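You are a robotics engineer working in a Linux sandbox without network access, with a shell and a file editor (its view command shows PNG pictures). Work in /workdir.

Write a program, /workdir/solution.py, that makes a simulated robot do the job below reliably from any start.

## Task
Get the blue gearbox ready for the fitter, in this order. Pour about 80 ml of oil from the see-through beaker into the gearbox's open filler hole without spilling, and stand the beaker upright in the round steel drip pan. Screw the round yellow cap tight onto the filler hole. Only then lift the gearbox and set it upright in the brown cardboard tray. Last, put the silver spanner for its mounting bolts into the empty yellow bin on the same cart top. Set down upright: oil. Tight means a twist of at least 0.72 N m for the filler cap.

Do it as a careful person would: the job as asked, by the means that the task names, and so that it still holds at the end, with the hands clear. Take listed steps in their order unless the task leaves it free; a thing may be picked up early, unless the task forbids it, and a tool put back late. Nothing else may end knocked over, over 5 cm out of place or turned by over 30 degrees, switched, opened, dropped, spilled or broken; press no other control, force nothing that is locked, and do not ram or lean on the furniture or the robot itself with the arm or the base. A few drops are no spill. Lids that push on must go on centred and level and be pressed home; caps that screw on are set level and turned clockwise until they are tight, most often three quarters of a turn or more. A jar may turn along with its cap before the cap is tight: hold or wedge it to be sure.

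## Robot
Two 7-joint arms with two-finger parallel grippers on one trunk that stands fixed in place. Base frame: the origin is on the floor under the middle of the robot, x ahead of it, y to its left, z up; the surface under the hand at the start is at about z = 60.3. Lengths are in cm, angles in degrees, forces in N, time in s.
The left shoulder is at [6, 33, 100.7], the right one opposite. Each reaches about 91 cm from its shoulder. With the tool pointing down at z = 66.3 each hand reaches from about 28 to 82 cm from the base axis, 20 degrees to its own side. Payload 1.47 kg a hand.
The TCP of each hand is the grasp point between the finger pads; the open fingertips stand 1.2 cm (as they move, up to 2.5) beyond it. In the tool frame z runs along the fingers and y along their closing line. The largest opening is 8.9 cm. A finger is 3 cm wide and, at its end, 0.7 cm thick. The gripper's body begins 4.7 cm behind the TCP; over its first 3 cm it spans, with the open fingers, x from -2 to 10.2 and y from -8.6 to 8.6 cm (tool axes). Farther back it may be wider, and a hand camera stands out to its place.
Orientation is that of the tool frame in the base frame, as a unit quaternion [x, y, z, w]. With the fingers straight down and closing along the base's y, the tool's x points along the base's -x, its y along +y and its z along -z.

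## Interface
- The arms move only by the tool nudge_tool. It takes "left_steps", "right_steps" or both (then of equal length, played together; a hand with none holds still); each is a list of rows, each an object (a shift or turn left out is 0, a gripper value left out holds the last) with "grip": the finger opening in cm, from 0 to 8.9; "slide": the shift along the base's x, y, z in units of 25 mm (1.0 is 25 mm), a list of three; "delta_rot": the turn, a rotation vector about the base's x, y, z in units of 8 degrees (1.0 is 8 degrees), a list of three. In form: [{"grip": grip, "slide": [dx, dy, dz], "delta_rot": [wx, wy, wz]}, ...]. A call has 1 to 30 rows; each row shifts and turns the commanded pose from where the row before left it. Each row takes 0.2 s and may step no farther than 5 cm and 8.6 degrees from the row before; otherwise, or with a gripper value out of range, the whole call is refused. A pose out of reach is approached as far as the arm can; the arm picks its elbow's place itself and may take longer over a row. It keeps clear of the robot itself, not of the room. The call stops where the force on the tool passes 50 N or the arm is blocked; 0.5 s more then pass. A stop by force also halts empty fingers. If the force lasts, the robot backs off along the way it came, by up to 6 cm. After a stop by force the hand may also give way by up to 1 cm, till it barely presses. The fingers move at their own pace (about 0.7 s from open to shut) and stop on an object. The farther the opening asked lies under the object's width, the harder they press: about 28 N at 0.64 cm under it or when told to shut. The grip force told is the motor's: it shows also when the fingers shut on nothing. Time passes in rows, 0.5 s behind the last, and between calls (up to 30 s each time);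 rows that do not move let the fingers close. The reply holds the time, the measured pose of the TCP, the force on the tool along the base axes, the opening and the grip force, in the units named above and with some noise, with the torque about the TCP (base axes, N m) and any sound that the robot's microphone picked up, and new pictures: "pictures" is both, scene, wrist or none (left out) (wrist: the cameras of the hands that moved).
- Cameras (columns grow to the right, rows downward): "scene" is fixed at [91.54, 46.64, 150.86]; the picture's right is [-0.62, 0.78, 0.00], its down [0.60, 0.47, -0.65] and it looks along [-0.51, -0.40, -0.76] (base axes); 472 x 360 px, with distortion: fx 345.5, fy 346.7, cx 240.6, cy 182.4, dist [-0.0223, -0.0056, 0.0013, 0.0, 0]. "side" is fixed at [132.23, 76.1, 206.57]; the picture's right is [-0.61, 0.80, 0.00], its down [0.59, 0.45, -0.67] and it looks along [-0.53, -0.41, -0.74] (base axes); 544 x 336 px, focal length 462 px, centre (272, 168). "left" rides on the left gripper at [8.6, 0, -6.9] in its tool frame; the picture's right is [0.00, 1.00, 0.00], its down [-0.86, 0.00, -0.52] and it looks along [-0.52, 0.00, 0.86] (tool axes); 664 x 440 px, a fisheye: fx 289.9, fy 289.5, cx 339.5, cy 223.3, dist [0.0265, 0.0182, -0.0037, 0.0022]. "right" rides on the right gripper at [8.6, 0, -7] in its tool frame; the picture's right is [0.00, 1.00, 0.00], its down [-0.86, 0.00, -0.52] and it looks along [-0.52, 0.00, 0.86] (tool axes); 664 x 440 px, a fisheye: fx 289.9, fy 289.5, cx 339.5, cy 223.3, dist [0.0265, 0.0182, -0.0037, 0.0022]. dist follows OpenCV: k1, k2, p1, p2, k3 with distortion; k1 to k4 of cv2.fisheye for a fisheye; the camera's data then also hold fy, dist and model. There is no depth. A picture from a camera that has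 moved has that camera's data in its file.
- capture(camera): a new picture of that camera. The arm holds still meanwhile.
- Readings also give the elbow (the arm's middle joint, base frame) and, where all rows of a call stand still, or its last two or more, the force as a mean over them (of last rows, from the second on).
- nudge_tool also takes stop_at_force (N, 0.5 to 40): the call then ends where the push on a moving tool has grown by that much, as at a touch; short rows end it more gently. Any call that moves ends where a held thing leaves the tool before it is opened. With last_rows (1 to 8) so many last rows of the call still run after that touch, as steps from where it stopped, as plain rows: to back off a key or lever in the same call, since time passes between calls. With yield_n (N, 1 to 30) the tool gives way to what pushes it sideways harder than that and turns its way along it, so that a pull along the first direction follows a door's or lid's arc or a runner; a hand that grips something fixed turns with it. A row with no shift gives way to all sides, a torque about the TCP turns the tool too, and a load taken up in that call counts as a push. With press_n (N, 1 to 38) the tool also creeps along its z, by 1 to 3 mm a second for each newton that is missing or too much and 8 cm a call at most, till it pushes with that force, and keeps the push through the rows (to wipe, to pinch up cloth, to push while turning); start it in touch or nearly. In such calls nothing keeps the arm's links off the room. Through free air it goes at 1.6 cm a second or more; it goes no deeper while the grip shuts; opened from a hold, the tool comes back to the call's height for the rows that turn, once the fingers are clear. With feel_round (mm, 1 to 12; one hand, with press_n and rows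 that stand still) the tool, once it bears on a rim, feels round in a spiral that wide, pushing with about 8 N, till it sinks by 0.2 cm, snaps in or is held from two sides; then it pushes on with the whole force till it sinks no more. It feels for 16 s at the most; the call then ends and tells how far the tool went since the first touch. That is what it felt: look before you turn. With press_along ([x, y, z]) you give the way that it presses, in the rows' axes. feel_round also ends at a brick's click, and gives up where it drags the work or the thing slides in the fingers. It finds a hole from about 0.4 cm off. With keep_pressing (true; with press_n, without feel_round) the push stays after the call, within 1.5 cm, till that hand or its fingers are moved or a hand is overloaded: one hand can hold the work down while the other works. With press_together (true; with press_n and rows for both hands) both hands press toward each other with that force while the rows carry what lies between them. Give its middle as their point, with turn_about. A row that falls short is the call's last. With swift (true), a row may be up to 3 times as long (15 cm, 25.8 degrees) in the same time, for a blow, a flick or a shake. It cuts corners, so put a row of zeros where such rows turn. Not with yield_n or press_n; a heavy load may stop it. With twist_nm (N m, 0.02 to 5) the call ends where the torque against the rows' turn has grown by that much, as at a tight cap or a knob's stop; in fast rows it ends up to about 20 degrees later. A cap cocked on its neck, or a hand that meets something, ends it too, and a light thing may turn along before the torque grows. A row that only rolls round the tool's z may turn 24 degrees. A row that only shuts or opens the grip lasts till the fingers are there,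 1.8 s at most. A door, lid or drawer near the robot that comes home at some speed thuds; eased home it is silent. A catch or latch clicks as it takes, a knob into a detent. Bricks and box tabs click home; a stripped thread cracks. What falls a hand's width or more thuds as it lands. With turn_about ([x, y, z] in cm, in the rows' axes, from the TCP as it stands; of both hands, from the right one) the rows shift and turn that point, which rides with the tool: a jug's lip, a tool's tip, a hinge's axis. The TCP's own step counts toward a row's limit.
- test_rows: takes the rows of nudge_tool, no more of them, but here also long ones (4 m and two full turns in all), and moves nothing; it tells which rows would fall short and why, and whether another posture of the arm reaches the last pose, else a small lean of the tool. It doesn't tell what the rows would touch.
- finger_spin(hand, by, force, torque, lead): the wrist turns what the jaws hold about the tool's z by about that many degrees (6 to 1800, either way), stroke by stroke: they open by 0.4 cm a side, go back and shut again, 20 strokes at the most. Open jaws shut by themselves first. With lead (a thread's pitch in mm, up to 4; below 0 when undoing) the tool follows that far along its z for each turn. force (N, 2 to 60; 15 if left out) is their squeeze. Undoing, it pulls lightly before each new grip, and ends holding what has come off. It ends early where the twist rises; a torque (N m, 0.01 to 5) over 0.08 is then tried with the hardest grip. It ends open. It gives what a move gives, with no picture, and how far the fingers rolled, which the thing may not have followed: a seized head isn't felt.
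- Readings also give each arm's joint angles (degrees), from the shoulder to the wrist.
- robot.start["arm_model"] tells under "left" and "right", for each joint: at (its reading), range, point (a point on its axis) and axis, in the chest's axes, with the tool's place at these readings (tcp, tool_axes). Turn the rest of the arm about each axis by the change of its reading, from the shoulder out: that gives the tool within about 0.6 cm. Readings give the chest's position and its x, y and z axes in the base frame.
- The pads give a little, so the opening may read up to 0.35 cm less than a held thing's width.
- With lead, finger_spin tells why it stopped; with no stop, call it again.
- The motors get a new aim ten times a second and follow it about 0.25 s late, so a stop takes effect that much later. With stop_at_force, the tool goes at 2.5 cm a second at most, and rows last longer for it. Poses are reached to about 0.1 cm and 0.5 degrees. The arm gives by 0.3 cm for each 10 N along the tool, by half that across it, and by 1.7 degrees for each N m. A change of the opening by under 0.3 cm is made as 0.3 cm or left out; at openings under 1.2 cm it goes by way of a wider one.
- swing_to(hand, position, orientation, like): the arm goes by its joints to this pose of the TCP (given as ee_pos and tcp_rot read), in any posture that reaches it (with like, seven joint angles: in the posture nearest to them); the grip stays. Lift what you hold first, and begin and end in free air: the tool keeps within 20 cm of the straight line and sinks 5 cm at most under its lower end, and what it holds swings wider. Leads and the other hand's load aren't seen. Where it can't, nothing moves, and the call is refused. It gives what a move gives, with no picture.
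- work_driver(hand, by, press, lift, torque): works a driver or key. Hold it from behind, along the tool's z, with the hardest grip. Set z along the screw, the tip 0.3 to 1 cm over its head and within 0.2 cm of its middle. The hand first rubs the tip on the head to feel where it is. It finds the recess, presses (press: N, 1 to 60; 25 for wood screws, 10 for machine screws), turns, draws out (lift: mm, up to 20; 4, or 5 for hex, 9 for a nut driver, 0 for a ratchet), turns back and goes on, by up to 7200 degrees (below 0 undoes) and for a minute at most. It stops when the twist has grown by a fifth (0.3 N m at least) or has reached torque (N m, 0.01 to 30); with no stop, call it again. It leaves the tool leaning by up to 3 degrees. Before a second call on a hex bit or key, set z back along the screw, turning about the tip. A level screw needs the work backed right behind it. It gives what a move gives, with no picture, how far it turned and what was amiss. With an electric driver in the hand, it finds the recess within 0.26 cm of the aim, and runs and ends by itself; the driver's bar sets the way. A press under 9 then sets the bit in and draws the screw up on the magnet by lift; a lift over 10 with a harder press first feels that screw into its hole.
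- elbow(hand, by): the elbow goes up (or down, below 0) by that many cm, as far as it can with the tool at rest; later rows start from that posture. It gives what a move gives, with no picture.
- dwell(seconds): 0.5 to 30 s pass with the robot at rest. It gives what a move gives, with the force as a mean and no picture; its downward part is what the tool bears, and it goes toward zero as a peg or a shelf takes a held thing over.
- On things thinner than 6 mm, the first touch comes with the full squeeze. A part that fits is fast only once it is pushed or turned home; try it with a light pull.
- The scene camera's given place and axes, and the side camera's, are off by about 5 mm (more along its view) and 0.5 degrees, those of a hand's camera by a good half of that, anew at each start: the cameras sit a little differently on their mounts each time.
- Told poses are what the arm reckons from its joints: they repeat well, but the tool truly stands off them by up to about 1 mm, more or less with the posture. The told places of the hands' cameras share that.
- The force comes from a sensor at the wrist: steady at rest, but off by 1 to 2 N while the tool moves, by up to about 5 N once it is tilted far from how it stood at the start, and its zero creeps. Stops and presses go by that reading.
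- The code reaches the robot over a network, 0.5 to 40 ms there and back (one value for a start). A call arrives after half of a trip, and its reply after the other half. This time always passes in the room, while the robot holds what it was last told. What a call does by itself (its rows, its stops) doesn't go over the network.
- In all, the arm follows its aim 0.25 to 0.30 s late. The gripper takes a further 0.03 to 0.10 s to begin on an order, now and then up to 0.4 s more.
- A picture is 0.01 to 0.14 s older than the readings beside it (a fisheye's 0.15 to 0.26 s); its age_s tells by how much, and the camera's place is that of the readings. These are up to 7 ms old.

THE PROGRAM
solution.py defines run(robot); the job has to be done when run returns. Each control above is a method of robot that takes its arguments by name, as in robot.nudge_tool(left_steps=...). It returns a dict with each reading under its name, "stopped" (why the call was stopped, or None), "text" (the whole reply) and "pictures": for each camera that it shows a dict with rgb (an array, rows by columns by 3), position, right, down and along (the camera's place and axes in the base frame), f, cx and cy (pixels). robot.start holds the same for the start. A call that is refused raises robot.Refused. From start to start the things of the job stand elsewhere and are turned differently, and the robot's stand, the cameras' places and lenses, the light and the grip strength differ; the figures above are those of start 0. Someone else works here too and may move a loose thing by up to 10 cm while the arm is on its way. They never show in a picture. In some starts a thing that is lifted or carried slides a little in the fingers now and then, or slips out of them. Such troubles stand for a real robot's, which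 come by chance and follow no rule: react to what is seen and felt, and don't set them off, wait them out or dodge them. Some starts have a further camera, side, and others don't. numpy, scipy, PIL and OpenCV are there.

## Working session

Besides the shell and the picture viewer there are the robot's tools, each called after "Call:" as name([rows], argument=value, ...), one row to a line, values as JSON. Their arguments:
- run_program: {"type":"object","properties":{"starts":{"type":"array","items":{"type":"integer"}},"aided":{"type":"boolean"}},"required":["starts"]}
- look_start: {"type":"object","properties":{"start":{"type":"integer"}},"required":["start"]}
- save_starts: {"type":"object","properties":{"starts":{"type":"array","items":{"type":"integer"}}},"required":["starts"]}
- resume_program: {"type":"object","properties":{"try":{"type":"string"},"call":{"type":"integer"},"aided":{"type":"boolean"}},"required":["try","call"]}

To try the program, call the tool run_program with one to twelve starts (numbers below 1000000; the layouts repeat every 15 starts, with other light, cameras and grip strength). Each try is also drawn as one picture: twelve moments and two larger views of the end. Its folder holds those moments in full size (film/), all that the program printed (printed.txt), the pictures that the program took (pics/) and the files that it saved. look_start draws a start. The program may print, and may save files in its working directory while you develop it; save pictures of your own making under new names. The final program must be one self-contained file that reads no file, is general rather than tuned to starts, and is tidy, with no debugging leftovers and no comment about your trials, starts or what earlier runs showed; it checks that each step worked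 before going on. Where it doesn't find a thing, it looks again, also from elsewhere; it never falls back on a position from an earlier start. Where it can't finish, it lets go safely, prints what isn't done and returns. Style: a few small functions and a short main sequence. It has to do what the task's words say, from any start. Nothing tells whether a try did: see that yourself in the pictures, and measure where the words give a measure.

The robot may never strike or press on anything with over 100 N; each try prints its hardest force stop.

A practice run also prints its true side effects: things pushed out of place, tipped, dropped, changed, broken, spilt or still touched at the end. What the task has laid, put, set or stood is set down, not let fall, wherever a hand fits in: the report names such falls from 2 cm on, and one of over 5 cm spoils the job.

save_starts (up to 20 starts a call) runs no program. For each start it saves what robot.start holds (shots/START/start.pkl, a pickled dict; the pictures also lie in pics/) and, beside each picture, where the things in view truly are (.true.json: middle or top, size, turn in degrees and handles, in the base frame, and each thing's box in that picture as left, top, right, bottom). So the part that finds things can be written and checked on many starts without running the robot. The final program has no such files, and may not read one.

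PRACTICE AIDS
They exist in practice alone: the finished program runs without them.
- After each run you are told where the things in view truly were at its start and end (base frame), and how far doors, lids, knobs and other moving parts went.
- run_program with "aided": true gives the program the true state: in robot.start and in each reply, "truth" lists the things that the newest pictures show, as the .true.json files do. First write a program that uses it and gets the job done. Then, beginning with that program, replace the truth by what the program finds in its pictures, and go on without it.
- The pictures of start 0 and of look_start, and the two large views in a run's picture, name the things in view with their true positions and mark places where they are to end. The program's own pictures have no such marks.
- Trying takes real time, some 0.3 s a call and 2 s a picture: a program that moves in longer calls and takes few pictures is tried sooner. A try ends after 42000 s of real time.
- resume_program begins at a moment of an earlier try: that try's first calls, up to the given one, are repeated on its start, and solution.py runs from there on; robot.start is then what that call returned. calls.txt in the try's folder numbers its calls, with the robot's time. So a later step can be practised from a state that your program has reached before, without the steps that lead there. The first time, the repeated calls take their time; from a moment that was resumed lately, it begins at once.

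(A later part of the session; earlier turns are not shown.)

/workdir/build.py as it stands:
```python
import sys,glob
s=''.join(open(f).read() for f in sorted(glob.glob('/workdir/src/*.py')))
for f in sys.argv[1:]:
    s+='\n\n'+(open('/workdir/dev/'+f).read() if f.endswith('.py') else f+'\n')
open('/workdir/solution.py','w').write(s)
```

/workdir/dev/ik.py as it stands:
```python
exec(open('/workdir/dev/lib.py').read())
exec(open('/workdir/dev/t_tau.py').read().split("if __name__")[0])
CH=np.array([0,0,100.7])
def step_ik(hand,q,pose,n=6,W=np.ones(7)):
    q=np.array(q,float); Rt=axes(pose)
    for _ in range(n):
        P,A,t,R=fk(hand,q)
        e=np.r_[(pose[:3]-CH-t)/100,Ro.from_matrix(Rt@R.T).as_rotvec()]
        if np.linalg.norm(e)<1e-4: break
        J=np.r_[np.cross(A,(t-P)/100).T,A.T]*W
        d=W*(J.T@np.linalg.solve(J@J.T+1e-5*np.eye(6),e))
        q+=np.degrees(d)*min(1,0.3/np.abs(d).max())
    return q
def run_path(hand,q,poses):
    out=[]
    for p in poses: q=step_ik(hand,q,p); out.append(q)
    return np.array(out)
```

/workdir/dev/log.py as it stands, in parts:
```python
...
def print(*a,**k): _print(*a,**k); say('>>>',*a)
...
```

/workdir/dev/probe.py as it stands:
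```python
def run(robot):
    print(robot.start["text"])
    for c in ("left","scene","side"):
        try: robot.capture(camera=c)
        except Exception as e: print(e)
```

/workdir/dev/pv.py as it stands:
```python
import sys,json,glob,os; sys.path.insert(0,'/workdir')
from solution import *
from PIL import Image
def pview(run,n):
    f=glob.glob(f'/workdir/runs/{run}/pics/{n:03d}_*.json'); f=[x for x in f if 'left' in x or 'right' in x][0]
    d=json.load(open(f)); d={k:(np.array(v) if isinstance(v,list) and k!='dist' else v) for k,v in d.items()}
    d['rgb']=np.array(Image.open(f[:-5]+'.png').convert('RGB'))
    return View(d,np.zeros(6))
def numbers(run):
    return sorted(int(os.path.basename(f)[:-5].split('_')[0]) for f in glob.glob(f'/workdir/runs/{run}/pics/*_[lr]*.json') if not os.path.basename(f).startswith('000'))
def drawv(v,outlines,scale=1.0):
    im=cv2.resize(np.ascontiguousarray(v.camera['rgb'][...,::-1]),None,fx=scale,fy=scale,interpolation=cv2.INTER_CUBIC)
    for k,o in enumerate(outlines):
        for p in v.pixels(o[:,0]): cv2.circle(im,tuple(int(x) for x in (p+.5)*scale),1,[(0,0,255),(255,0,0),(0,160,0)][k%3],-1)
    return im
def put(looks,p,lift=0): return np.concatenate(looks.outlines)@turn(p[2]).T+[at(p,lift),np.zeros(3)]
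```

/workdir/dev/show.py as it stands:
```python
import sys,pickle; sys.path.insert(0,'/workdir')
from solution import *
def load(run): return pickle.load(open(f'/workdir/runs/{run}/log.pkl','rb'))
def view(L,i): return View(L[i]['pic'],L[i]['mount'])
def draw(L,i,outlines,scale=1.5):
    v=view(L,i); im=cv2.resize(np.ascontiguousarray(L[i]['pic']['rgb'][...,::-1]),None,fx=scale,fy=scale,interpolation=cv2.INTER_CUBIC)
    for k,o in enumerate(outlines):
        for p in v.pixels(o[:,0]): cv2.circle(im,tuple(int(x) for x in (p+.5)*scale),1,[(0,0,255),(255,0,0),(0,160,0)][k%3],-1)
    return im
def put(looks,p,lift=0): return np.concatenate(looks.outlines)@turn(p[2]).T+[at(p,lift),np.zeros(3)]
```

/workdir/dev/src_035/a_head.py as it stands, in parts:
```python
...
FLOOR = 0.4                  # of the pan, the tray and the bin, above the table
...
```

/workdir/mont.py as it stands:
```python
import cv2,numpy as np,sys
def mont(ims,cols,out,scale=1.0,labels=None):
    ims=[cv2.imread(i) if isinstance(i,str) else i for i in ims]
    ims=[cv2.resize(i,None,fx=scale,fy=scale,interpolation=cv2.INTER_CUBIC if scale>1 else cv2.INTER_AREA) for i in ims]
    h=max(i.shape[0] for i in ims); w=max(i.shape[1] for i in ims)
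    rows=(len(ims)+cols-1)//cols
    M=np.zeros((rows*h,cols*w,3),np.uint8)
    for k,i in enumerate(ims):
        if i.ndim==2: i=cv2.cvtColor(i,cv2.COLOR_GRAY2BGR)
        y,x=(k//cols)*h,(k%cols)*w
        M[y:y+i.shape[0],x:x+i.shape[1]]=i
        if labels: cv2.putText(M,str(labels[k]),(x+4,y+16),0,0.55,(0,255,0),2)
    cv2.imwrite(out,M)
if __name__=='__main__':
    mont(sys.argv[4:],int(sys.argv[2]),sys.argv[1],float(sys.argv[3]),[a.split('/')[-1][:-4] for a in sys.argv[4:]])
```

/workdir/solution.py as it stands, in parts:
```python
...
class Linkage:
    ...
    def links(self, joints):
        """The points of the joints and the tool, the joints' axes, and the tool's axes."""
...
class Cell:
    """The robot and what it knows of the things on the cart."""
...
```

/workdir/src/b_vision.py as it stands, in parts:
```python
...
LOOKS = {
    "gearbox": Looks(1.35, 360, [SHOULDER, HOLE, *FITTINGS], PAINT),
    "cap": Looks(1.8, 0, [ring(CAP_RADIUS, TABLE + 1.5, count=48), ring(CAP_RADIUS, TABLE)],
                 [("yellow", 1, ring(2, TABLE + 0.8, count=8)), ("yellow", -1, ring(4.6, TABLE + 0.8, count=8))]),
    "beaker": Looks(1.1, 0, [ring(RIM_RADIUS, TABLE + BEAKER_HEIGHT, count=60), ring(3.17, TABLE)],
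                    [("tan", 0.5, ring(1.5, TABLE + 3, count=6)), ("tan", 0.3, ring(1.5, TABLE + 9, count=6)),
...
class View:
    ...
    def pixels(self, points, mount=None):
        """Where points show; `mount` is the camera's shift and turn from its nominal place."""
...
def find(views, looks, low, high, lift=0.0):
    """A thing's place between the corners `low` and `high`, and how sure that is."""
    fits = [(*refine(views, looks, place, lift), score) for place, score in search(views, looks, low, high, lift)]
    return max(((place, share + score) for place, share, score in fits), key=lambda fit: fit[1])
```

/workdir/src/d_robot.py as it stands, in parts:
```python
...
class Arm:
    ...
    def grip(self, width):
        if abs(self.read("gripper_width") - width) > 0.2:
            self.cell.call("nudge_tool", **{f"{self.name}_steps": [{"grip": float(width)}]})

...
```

View /workdir/v/m1.png

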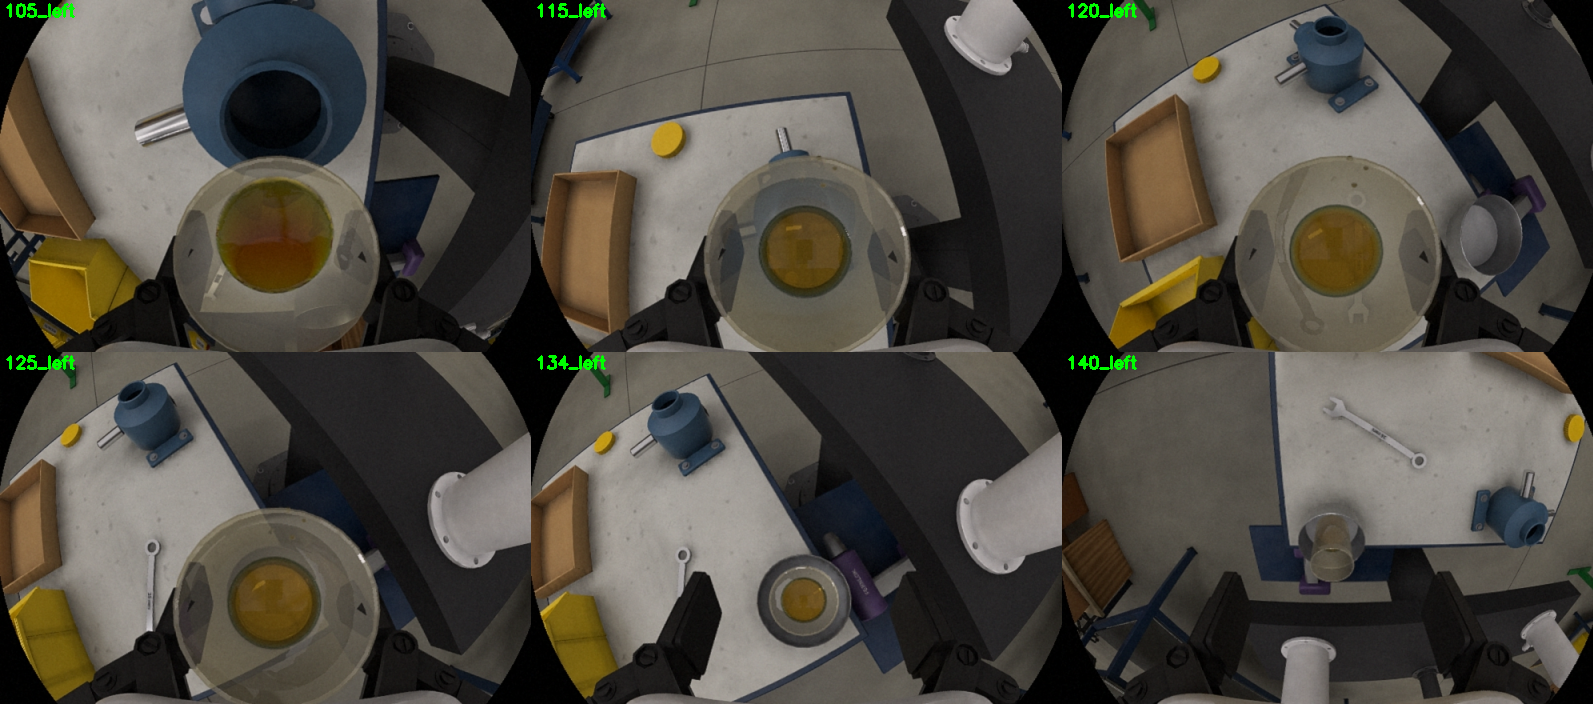

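```bash
cd /workdir && cat > dev/t62.py <<'E'
from pv import *
np.set_printoptions(precision=1,suppress=True)
r='035_start62'
for n in numbers(r):
    if n<134: continue
    v=pview(r,n)
    px=v.pixels(np.array([30,27.7,72.7]))
    if not(30<px[0]<630 and 30<px[1]<390) : continue
    p,s=find([v],LOOKS['beaker'],(24,22),(37,34),FLOOR)
    print(n,v.camera['position'],p,round(float(s),2))
E
cd dev && OMP_NUM_THREADS=1 python3 t62.py
```

```text
134 [30.9 27.4 97.5] [30.9 27.9  0. ] 1.74
140 [ 55.6  27.2 102. ] [31.  27.2  0. ] 1.6
142 [ 55.6 -19.1 102. ] [30.9 27.5  2.2] 1.28
152 [ 66.7 -27.8  93.2] [30.7 27.4  0.1] 0.87
209 [ 55.6  27.1 102.1] [31.  27.2  0. ] 1.67
211 [ 55.5 -19.  102. ] [30.9 27.5  2.7] 1.28
224 [ 38.5 -26.9  97.1] [25.6 24.5  0. ] 0.81
226 [ 45.  -12.2 100.1] [31.1 28.1 -0.4] 1.39
269 [ 55.6  27.2 102.1] [31.1 27.2  0. ] 1.61
271 [ 55.6 -19.1 102. ] [30.9 27.5  3. ] 1.32
288 [ 41.4 -34.   90.3] [31.2 26.9 -0. ] 1.21
293 [ 41.3 -34.3  83.8] [31.1 26.6 -0. ] 1.03
317 [ 71.8 -29.1  78.4] [33.7 24.1  0.3] 0.99
339 [ 72.4 -30.3  93.3] [ 30.8  27.9 -10.7] 0.63
348 [ 55.7  27.  102. ] [31.1 27.2  0. ] 1.67
350 [ 55.6 -18.9 102. ] [30.9 27.5  1.8] 1.28
359 [ 54.8  26.4 102.5] [30.1 27.2  0. ] 1.7
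362 [ 42.9  23.6 102.6] [30.4 27.4 -0. ] 1.49
367 [54.4 26.9 93.3] [30.7 28.  -0. ] 1.37
392 [ 55.6  27.1 102. ] [31.1 27.2  0. ] 1.68
394 [ 55.5 -19.1 102. ] [30.9 27.6  1.3] 1.29
434 [ 51.9  26.8 102.5] [28.5 27.6  0.1] 1.67
437 [ 48.8  15.1 102.6] [28.7 28.2 -0. ] 1.27
442 [63.  13.4 93.3] [28.7 27.3 -0. ] 1.1
```

View /workdir/runs/035_start62/film.png

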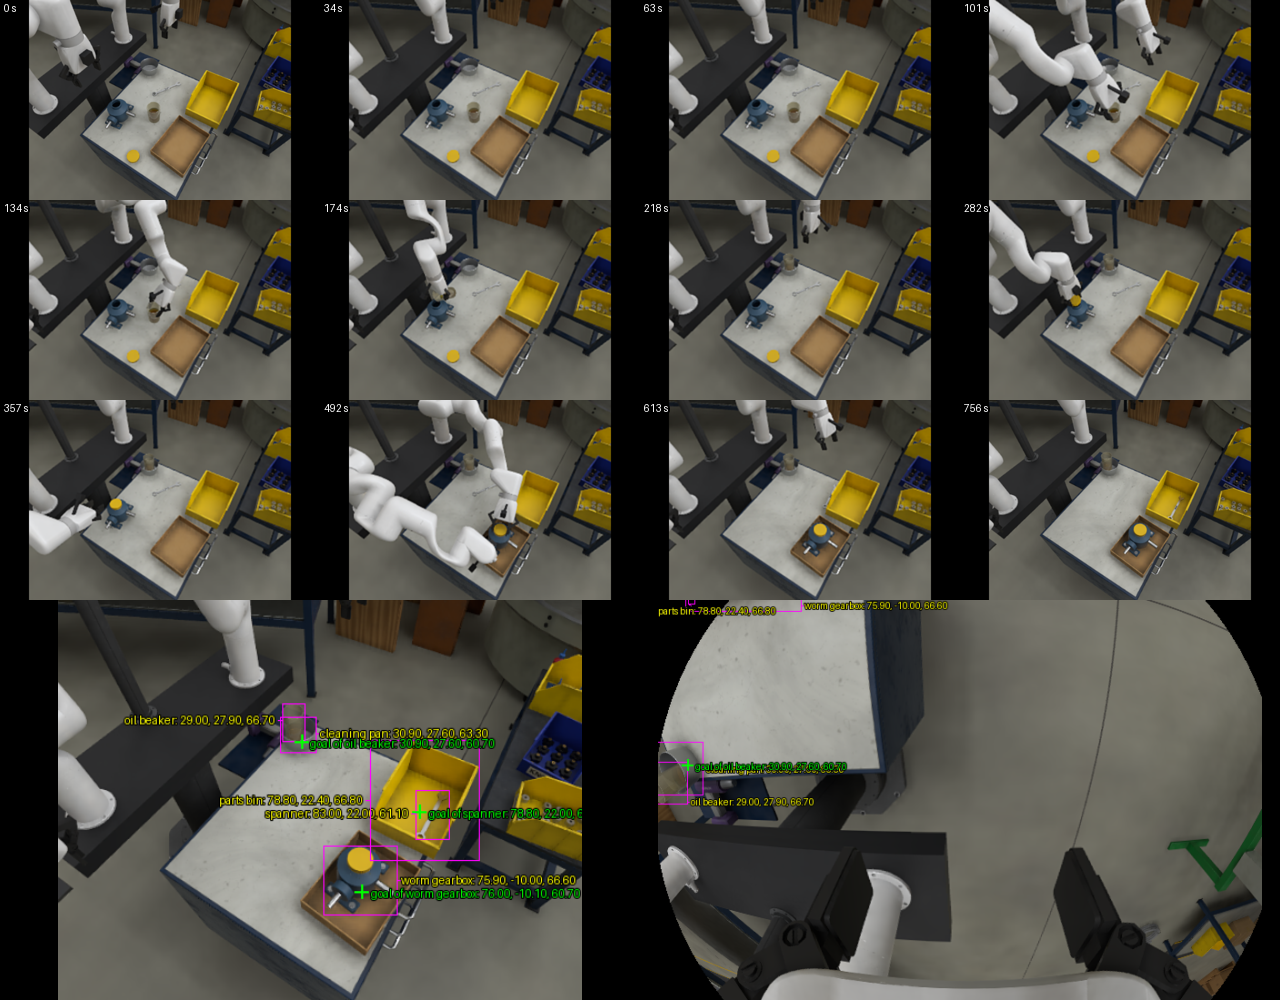

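```bash
cd /workdir && Q=runs/035_start62/pics; python3 mont.py v/m1.png 4 0.7 $Q/376_left.png $Q/404_left.png $Q/407_left.png $Q/410_left.png $Q/413_left.png $Q/417_left.png $Q/421_left.png $Q/424_left.png $Q/434_left.png $Q/437_left.png $Q/445_left.png $Q/451_left.png; for n in 376 404 407 410 413 417 421 424 434 451; do echo -n "$n "; cat $Q/${n}_left.json | cut -c1-150; echo; done | grep .; sed -n 320,395p runs/035_start62/calls.txt | tr '\n' ';' | sed 's/nudge_tool/n/g;s/capture/C/g'
```

```text
376 {"position": [54.24, 26.89, 70.66], "right": [0.8688, -0.4953, -0.0014], "down": [-0.4233, -0.7438, 0.5173], "along": [-0.2571, -0.4487, -0.8559], "f"
404 {"position": [61.53, 29.35, 102.51], "right": [-0.1769, -0.9842, 0.0052], "down": [-0.9823, 0.1768, 0.061], "along": [-0.061, 0.0058, -0.9981], "f": 2
407 {"position": [59.3, 17.38, 102.57], "right": [-0.1755, -0.9845, -0.0004], "down": [-0.9831, 0.1752, 0.0543], "along": [-0.0533, 0.01, -0.9985], "f": 2
410 {"position": [74.22, 28.97, 102.55], "right": [-0.151, -0.9885, 0.0007], "down": [-0.9872, 0.1509, 0.0507], "along": [-0.0503, 0.007, -0.9987], "f": 2
413 {"position": [72.43, 16.95, 102.62], "right": [-0.1466, -0.9892, -0.0018], "down": [-0.9878, 0.1463, 0.0541], "along": [-0.0533, 0.0096, -0.9985], "f"
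417 {"position": [65.58, 22.21, 97.44], "right": [0.0656, -0.9979, -0.0038], "down": [-0.9435, -0.0608, -0.3256], "along": [0.3247, 0.025, -0.9455], "f": 
421 {"position": [65.46, 22.6, 84.72], "right": [0.0505, -0.9988, 0.0014], "down": [-0.9444, -0.0482, -0.3253], "along": [0.325, 0.0151, -0.9456], "f": 28
424 {"position": [65.57, 22.14, 77.76], "right": [0.0672, -0.9978, 0.002], "down": [-0.9437, -0.0642, -0.3247], "along": [0.3241, 0.02, -0.9458], "f": 289
434 {"position": [51.9, 26.78, 102.51], "right": [-0.2644, -0.9645, -0.0022], "down": [-0.9629, 0.2637, 0.0581], "along": [-0.0555, 0.0174, -0.9983], "f":
451 {"position": [62.84, 13.35, 70.61], "right": [-0.7204, -0.6936, -0.003], "down": [-0.5925, 0.6131, 0.5225], "along": [-0.3607, 0.3781, -0.8526], "f": 
320 541.4 s dwell;321 541.4 s C;322 551.1 s n;323 559.0 s n;324 560.0 s dwell;325 560.0 s C;326 566.7 s n;327 567.7 s dwell;328 567.7 s C;329 570.9 s n;330 572.0 s dwell;331 572.0 s C;332 573.8 s n;333 574.8 s dwell;334 574.8 s C;335 575.5 s n;336 578.8 s n;337 579.6 s n;338 580.7 s n;339 582.0 s n;340 583.6 s n;341 585.6 s n;342 586.6 s n;343 587.7 s n;344 590.9 s swing_to;345 592.0 s n;346 594.2 s swing_to;347 596.5 s swing_to;348 597.5 s dwell;349 597.5 s C;350 598.5 s dwell;351 598.5 s C;352 601.2 s n;353 602.3 s dwell;354 602.3 s C;355 603.3 s dwell;356 603.3 s C;357 609.9 s n;358 613.2 s n;359 614.2 s dwell;360 614.2 s C;361 615.8 s n;362 616.8 s dwell;363 616.8 s C;364 627.3 s n;365 628.3 s dwell;366 628.3 s C;367 629.9 s n;368 630.9 s dwell;369 630.9 s C;370 640.1 s n;371 643.3 s n;372 644.3 s dwell;373 644.3 s C;374 650.6 s n;375 651.6 s dwell;376 651.6 s C;377 655.3 s n;378 656.3 s dwell;379 656.3 s C;380 657.0 s n;381 658.2 s n;382 661.9 s n;383 664.1 s n;384 668.0 s n;385 671.0 s n;386 674.8 s n;387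 676.2 s n;388 677.2 s dwell;389 677.2 s C;390 678.9 s n;391 679.9 s dwell;392 679.9 s C;393 689.6 s n;394 693.2 s n;395 694.2 s dwell;
```

View /workdir/v/m1.png

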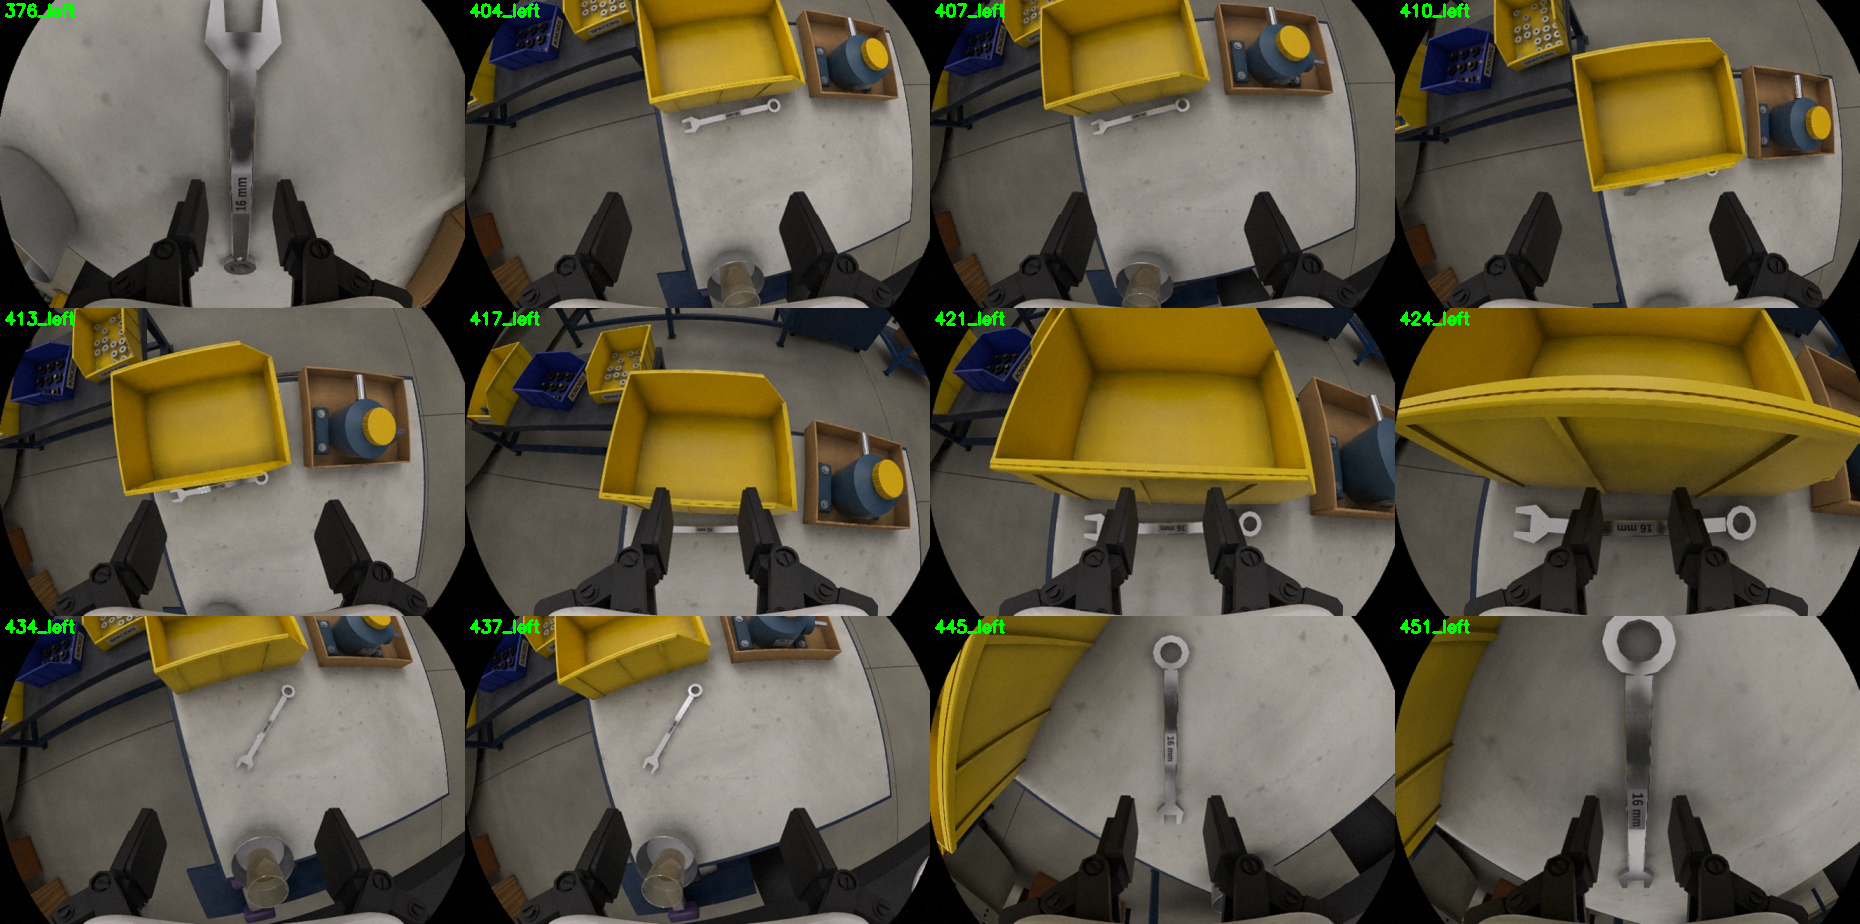

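```bash
cd /workdir && cp dev/probe.py solution.py && cat dev/t_carry.py dev/t_drag.py
```

```text
exec(open('/workdir/dev/t_goal.py').read().split("if __name__")[0])
def sim(c,st,G):
    s=''
    fine=np.concatenate([np.linspace(a,b,4)[:-1] for a,b in zip(st,st[1:])]+[st[-1:]])
    for k,(a,(g,q)) in enumerate(G.items()):
        P=beside(g,fine,fine[:,3]); p0=raised(backed_off(P[0],3),ALOFT)
        q=step_ik(a.name,q,p0,80)
        Q=run_path(a.name,q,np.concatenate([np.linspace(p0,P[0],8),P]))[8:]
        tq=np.max([abs(tau(a.name,x,np.array([0,0,-(13,11)[k]]),np.zeros(3))+grav(a.name,x)) for x in Q],0)
        s+=f' | {a.name[0]} {g[3]%360:.0f},{g[4]:.0f},{g[5]:.0f} q{Q[0].round().astype(int).tolist()} q4>{Q[:,3].min():.0f} lee{a.linkage.leeway(Q).min():.0f} dq{abs(np.diff(Q,axis=0)).max():.0f} t{tq[1:4]}'.replace(', ',' ')
    return s
if __name__=='__main__':
  extra=[float(x) for x in sys.argv[1:]] or [0]
  for n,t in T.items():
   for e in extra:
    c=mk(t); c.places['gearbox'][2]+=e
    for i in range(4):
        t0=time.time(); h=c.places['gearbox']
        try: g=plan_carry(c)
        except Failed as f: print(n,e,f); break
        st=route(c,h,g); cost,G=best_grips(c,h,g); done=tray_room(c,g)>0
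        print(n,'TRAY' if done else 'hop ',h,g,f'c{cost:.1f} {time.time()-t0:.0f}s',sim(c,st,G),flush=True)
        c.places['gearbox']=g
        if done: break
import sys,pickle; sys.path.insert(0,'/workdir/dev')
from show import *
import solution as S
class R:
    start=pickle.load(open('/workdir/shots/0/start.pkl','rb'))
def trial(cell,lean):
    S.approach=lambda c,n,plan,**k: (_ for _ in ()).throw(StopIteration(plan(c)))
    if plan_spanner(cell,lean)[0]<8: return 'pick'
    try: S.drag_spanner(cell,lean,way_into_the_open(cell))
    except Failed: return 'none'
    except (StopIteration,RuntimeError) as e: return 'drag'
rng=np.random.default_rng(0)
from collections import Counter
for run in ['028_start55','028_start48']+[f'027_start{i}' for i in range(30,42)]:
    L=load(run); cell=Cell(R); cell.places=dict(L[-1]['places'])
    if run.startswith('028'):
        p=cell.places['spanner']; print(run,cell.places['bin'],p,[cell.inside(at(p,TABLE)+ahead(p[2],a),'bin') for a in (0,-8.5,8.5)], trial(cell,0))
    b=cell.places['bin']; res=Counter()
    while sum(res.values())<25:
        p=np.r_[b[:2]+rng.uniform(-25,25,2),rng.uniform(0,360)]
        pts=at(p,TABLE)+ahead(p[2],np.linspace(-10,10,9))
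        cell.places['spanner']=p
        g=clearance(pts,SOLIDS['bin'],b)
        if 1<g<5 and cell.room(pts,skip=['spanner'])>1 and np.hypot(*(p[:2]-(45,25)))<np.hypot(*(b[:2]-(45,25)))-3: res[trial(cell,0)]+=1
    print(run,dict(res))
```

Call:
resume_program(try="035_start62", call=384, aided=true)

```text
start 62: the program ran to its end; ended at 668 s after 3 calls; force stops 0; side effects: wrench is still touched; oil cup is still touched; picture: runs/037_start62/film.png
truly, at the start (base frame, cm): oil beaker middle [55.0, -3.4, 66.3], turned 110.0 degrees; worm gearbox middle [39.2, -13.6, 66.2], turned -82.0 degrees; wash beaker top [31.0, 27.6, 60.7], turned 129.0 degrees; kit tray top [76.0, -10.1, 60.7], turned 84.0 degrees; spanner middle [49.9, 19.3, 60.7], turned 60.0 degrees; parts bin middle [78.7, 22.4, 66.8], turned 1.0 degrees; cleaning pan middle [31.0, 27.6, 63.3], turned 129.0 degrees
truly, at the end (base frame, cm): oil beaker middle [28.8, 28.0, 66.8], turned 75.0 degrees; worm gearbox middle [75.9, -10.0, 66.6], turned -98.0 degrees; wash beaker top [30.9, 27.6, 60.7], turned 128.0 degrees; kit tray top [76.0, -10.1, 60.7], turned 84.0 degrees; spanner middle [56.8, 19.4, 60.7], turned 134.0 degrees; parts bin middle [78.8, 22.4, 66.8], turned 1.0 degrees; tool cart first drawer middle [66.2, 2.0, 47.5], slid to 0.0 (shut 0.0, open 46.0); cleaning pan middle [30.9, 27.6, 63.3], turned 128.0 degrees; filler cap middle [73.4, -7.7, 72.1], turned 85.0 degrees; kit tray middle [76.0, -10.1, 62.8], turned 84.0 degrees; tool cart second drawer middle [66.2, 2.0, 31.1], slid to 0.0 (shut 0.0, open 46.0); cordless drill middle [14.6, 28.0, 53.0], turned -90.0 degrees
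truly, parts that move: tool cart first drawer slides from 0 (shut) to 460 (open) mm: 0 at the start, 0 to 0 on the way, 0 at the end; tool cart second drawer slides from 0 (shut) to 460 (open) mm: 0 at the start, 0 to 0 on the way, 0 at the end
clock: 668.0
left_ee_pos: [55.77, 19.43, 63.59]
left_tcp_rot: [0.904, 0.03, 0.425, -0.016]
left_force: [2.5, 0.3, 5.9]
left_torque: [0.04, -0.09, 0.02]
left_gripper_width: 0.0
left_grasp_force: 21.6
left_joint angles: [63.5, 73.6, -34.5, 131.3, 15.0, -48.3, 51.5]
left_elbow: [21.71, 8.08, 104.79]
right_ee_pos: [37.99, -49.93, 99.95]
right_tcp_rot: [1.0, 0.0, 0.0, -0.001]
right_force: [-0.2, -0.3, 0.0]
right_torque: [0.05, -0.04, 0.0]
right_gripper_width: 8.89
right_grasp_force: 0.0
right_joint angles: [-1.4, -24.1, -22.9, 133.1, -9.7, 69.6, -19.1]
right_elbow: [-1.61, -34.91, 129.42]
left joints allow a turn about the tool's z of: [310.0, -260.0]
the left wrist leant on something, up to 4 N
chest position: [0.01, -0.0, 100.7]
chest axes: [[1.0, 0.0, 0.0001], [0.0, 1.0, 0.0], [-0.0001, 0.0, 1.0]]
```

```bash
cd /workdir && python3 build.py && ls runs/037_start62/pics | tail -8; F=$(ls runs/037_start62/pics/*scene.png | tail -1); python3 mont.py v/m1.png 1 2.2 $F; cat dev/t_goal.py | head -40; cat > dev/t_w.py <<'E'
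import sys,pickle; sys.path.insert(0,'/workdir')
from solution import *
np.set_printoptions(precision=1,suppress=True)
class R: start=pickle.load(open('/workdir/shots/0/start.pkl','rb'))
c=Cell(R)
P,W,T=c.left.linkage.links(np.array([[63.5,73.6,-34.5,131.3,15.0,-48.3,51.5]]))
print(P[0]); print(W[0]); print((P[0]-P[0,-1])@T[0])
E
python3 dev/t_w.py; grep -h -c "leant" runs/0[23]*/log.txt 2>/dev/null | tr '\n' ' '; grep -H "leant" runs/0[23]*/log.txt | cut -c1-200 | head -20
```

```text
431_left.json
431_left.png
432_scene.json
432_scene.png
433_side.json
433_side.png
exec(open('/workdir/dev/ik.py').read())
T=pickle.load(open('/workdir/dev/truths.pkl','rb'))
class R: start={'chest position':[0,0,100.7],'arm_model':M}
np.set_printoptions(precision=0)
def mk(t):
    c=Cell(R); c.places={k:np.array(v,float) for k,v in t.items()}; c.places['bin'][2]+=90
    c.places['beaker']=c.places['pan']; del c.places['cap']; return c
if __name__=='__main__':
 for n,t in T.items():
  if sys.argv[1:] and str(n) not in sys.argv: continue
  c=mk(t)
  for g in tray_spots(c,0):
    for up,lo in (c.arms,c.arms[::-1]):
        out=[]
        for a,G,w in ((up,CAP_GRASPS,OPEN),(lo,SHAFT_GRASPS,3.8)):
            P=beside(G,g,FLOOR); q,m=a.linkage.reach(a.plain_posture(P)+[-15,45,25,-25,0,-25,0],P,25)
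            room=c.room(carried(hand_shape(w),P),skip=['gearbox'])
            lim=(np.minimum(q-a.linkage.limits[:,0],a.linkage.limits[:,1]-q)).min(1)
            s=10*tight(a.linkage.strength(q)-10)+.5*tight(room)+20*tight(lim-10)+20*tight(q[:,3]-22)+100*(m>.1)+(P[:,4]/60)**2
            out.append((s,q,room,a.linkage.links(q)[0],P))
        d=np.linalg.norm(out[0][3][:,None,3:7,None]-out[1][3][None,:,None,3:7],axis=-1).min((2,3))
        sc=out[0][0][:,None]+out[1][0]+CROWDING+5*tight(d-16)
        i,j=np.unravel_index(sc.argmin(),sc.shape)
        if 'v' in sys.argv: print('   ',g,up.name,[(G[k,3:],round(o[0][k],1),round(o[2][k],1),round(o[1][k,3])) for o,G in zip(out,(CAP_GRASPS,SHAFT_GRASPS)) for k in o[0].argsort()[:4]])
        if sc.min()<25: print(n,g,f'c{sc.min():.1f}','cap',up.name[0],f'{up.linkage.strength(out[0][1])[i]:.0f}N',wrap(out[0][4][i,3:]),out[0][1][i],f'| {lo.linkage.strength(out[1][1])[j]:.0f}N',SHAFT_GRASPS[j,3:],out[1][1][j],f'room {out[1][2][j]:.1f} crowd {CROWDING[i,j]:.1f} d {d[i,j]:.0f}')
[[  6.   33.  100.7]
 [  6.   33.  100.7]
 [ 18.5   7.9 109. ]
 [ 21.8   8.1 104.8]
 [ 33.4  23.9  75.7]
 [ 33.4  23.9  75.7]
 [ 44.3  18.7  73.1]
 [ 55.8  19.5  63.6]]
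[[ 0.   0.  -1. ]
 [ 0.9  0.4  0. ]
 [-0.4  0.9 -0.3]
 [ 0.7  0.5  0.5]
 [-0.2 -0.6  0.8]
 [ 0.5  0.7  0.6]
 [-0.8 -0.1  0.6]]
[[ -2.5 -17.  -61.2]
 [ -2.5 -17.  -61.2]
 [ 10.8   8.9 -58.2]
 [  9.7   8.9 -53.1]
 [ -4.7  -6.  -24.7]
 [ -4.7  -6.  -24.7]
 [ -0.   -0.  -15. ]
 [  0.    0.    0. ]]
0 0 0 0 0 0 0 0 0 0 0 0 0 0 0 0 0 0 0 0 0 0 0 0 0 0 0 0 0 0 0 0 0 0 0 0 0 0 0 0 0 0 0 0 0 0 0 0 0 0 0 0 0 0 0 0 0 0 0 0 0 0 0 0 0 0 0 0 0 0 0 0 0 0 0 0 
```

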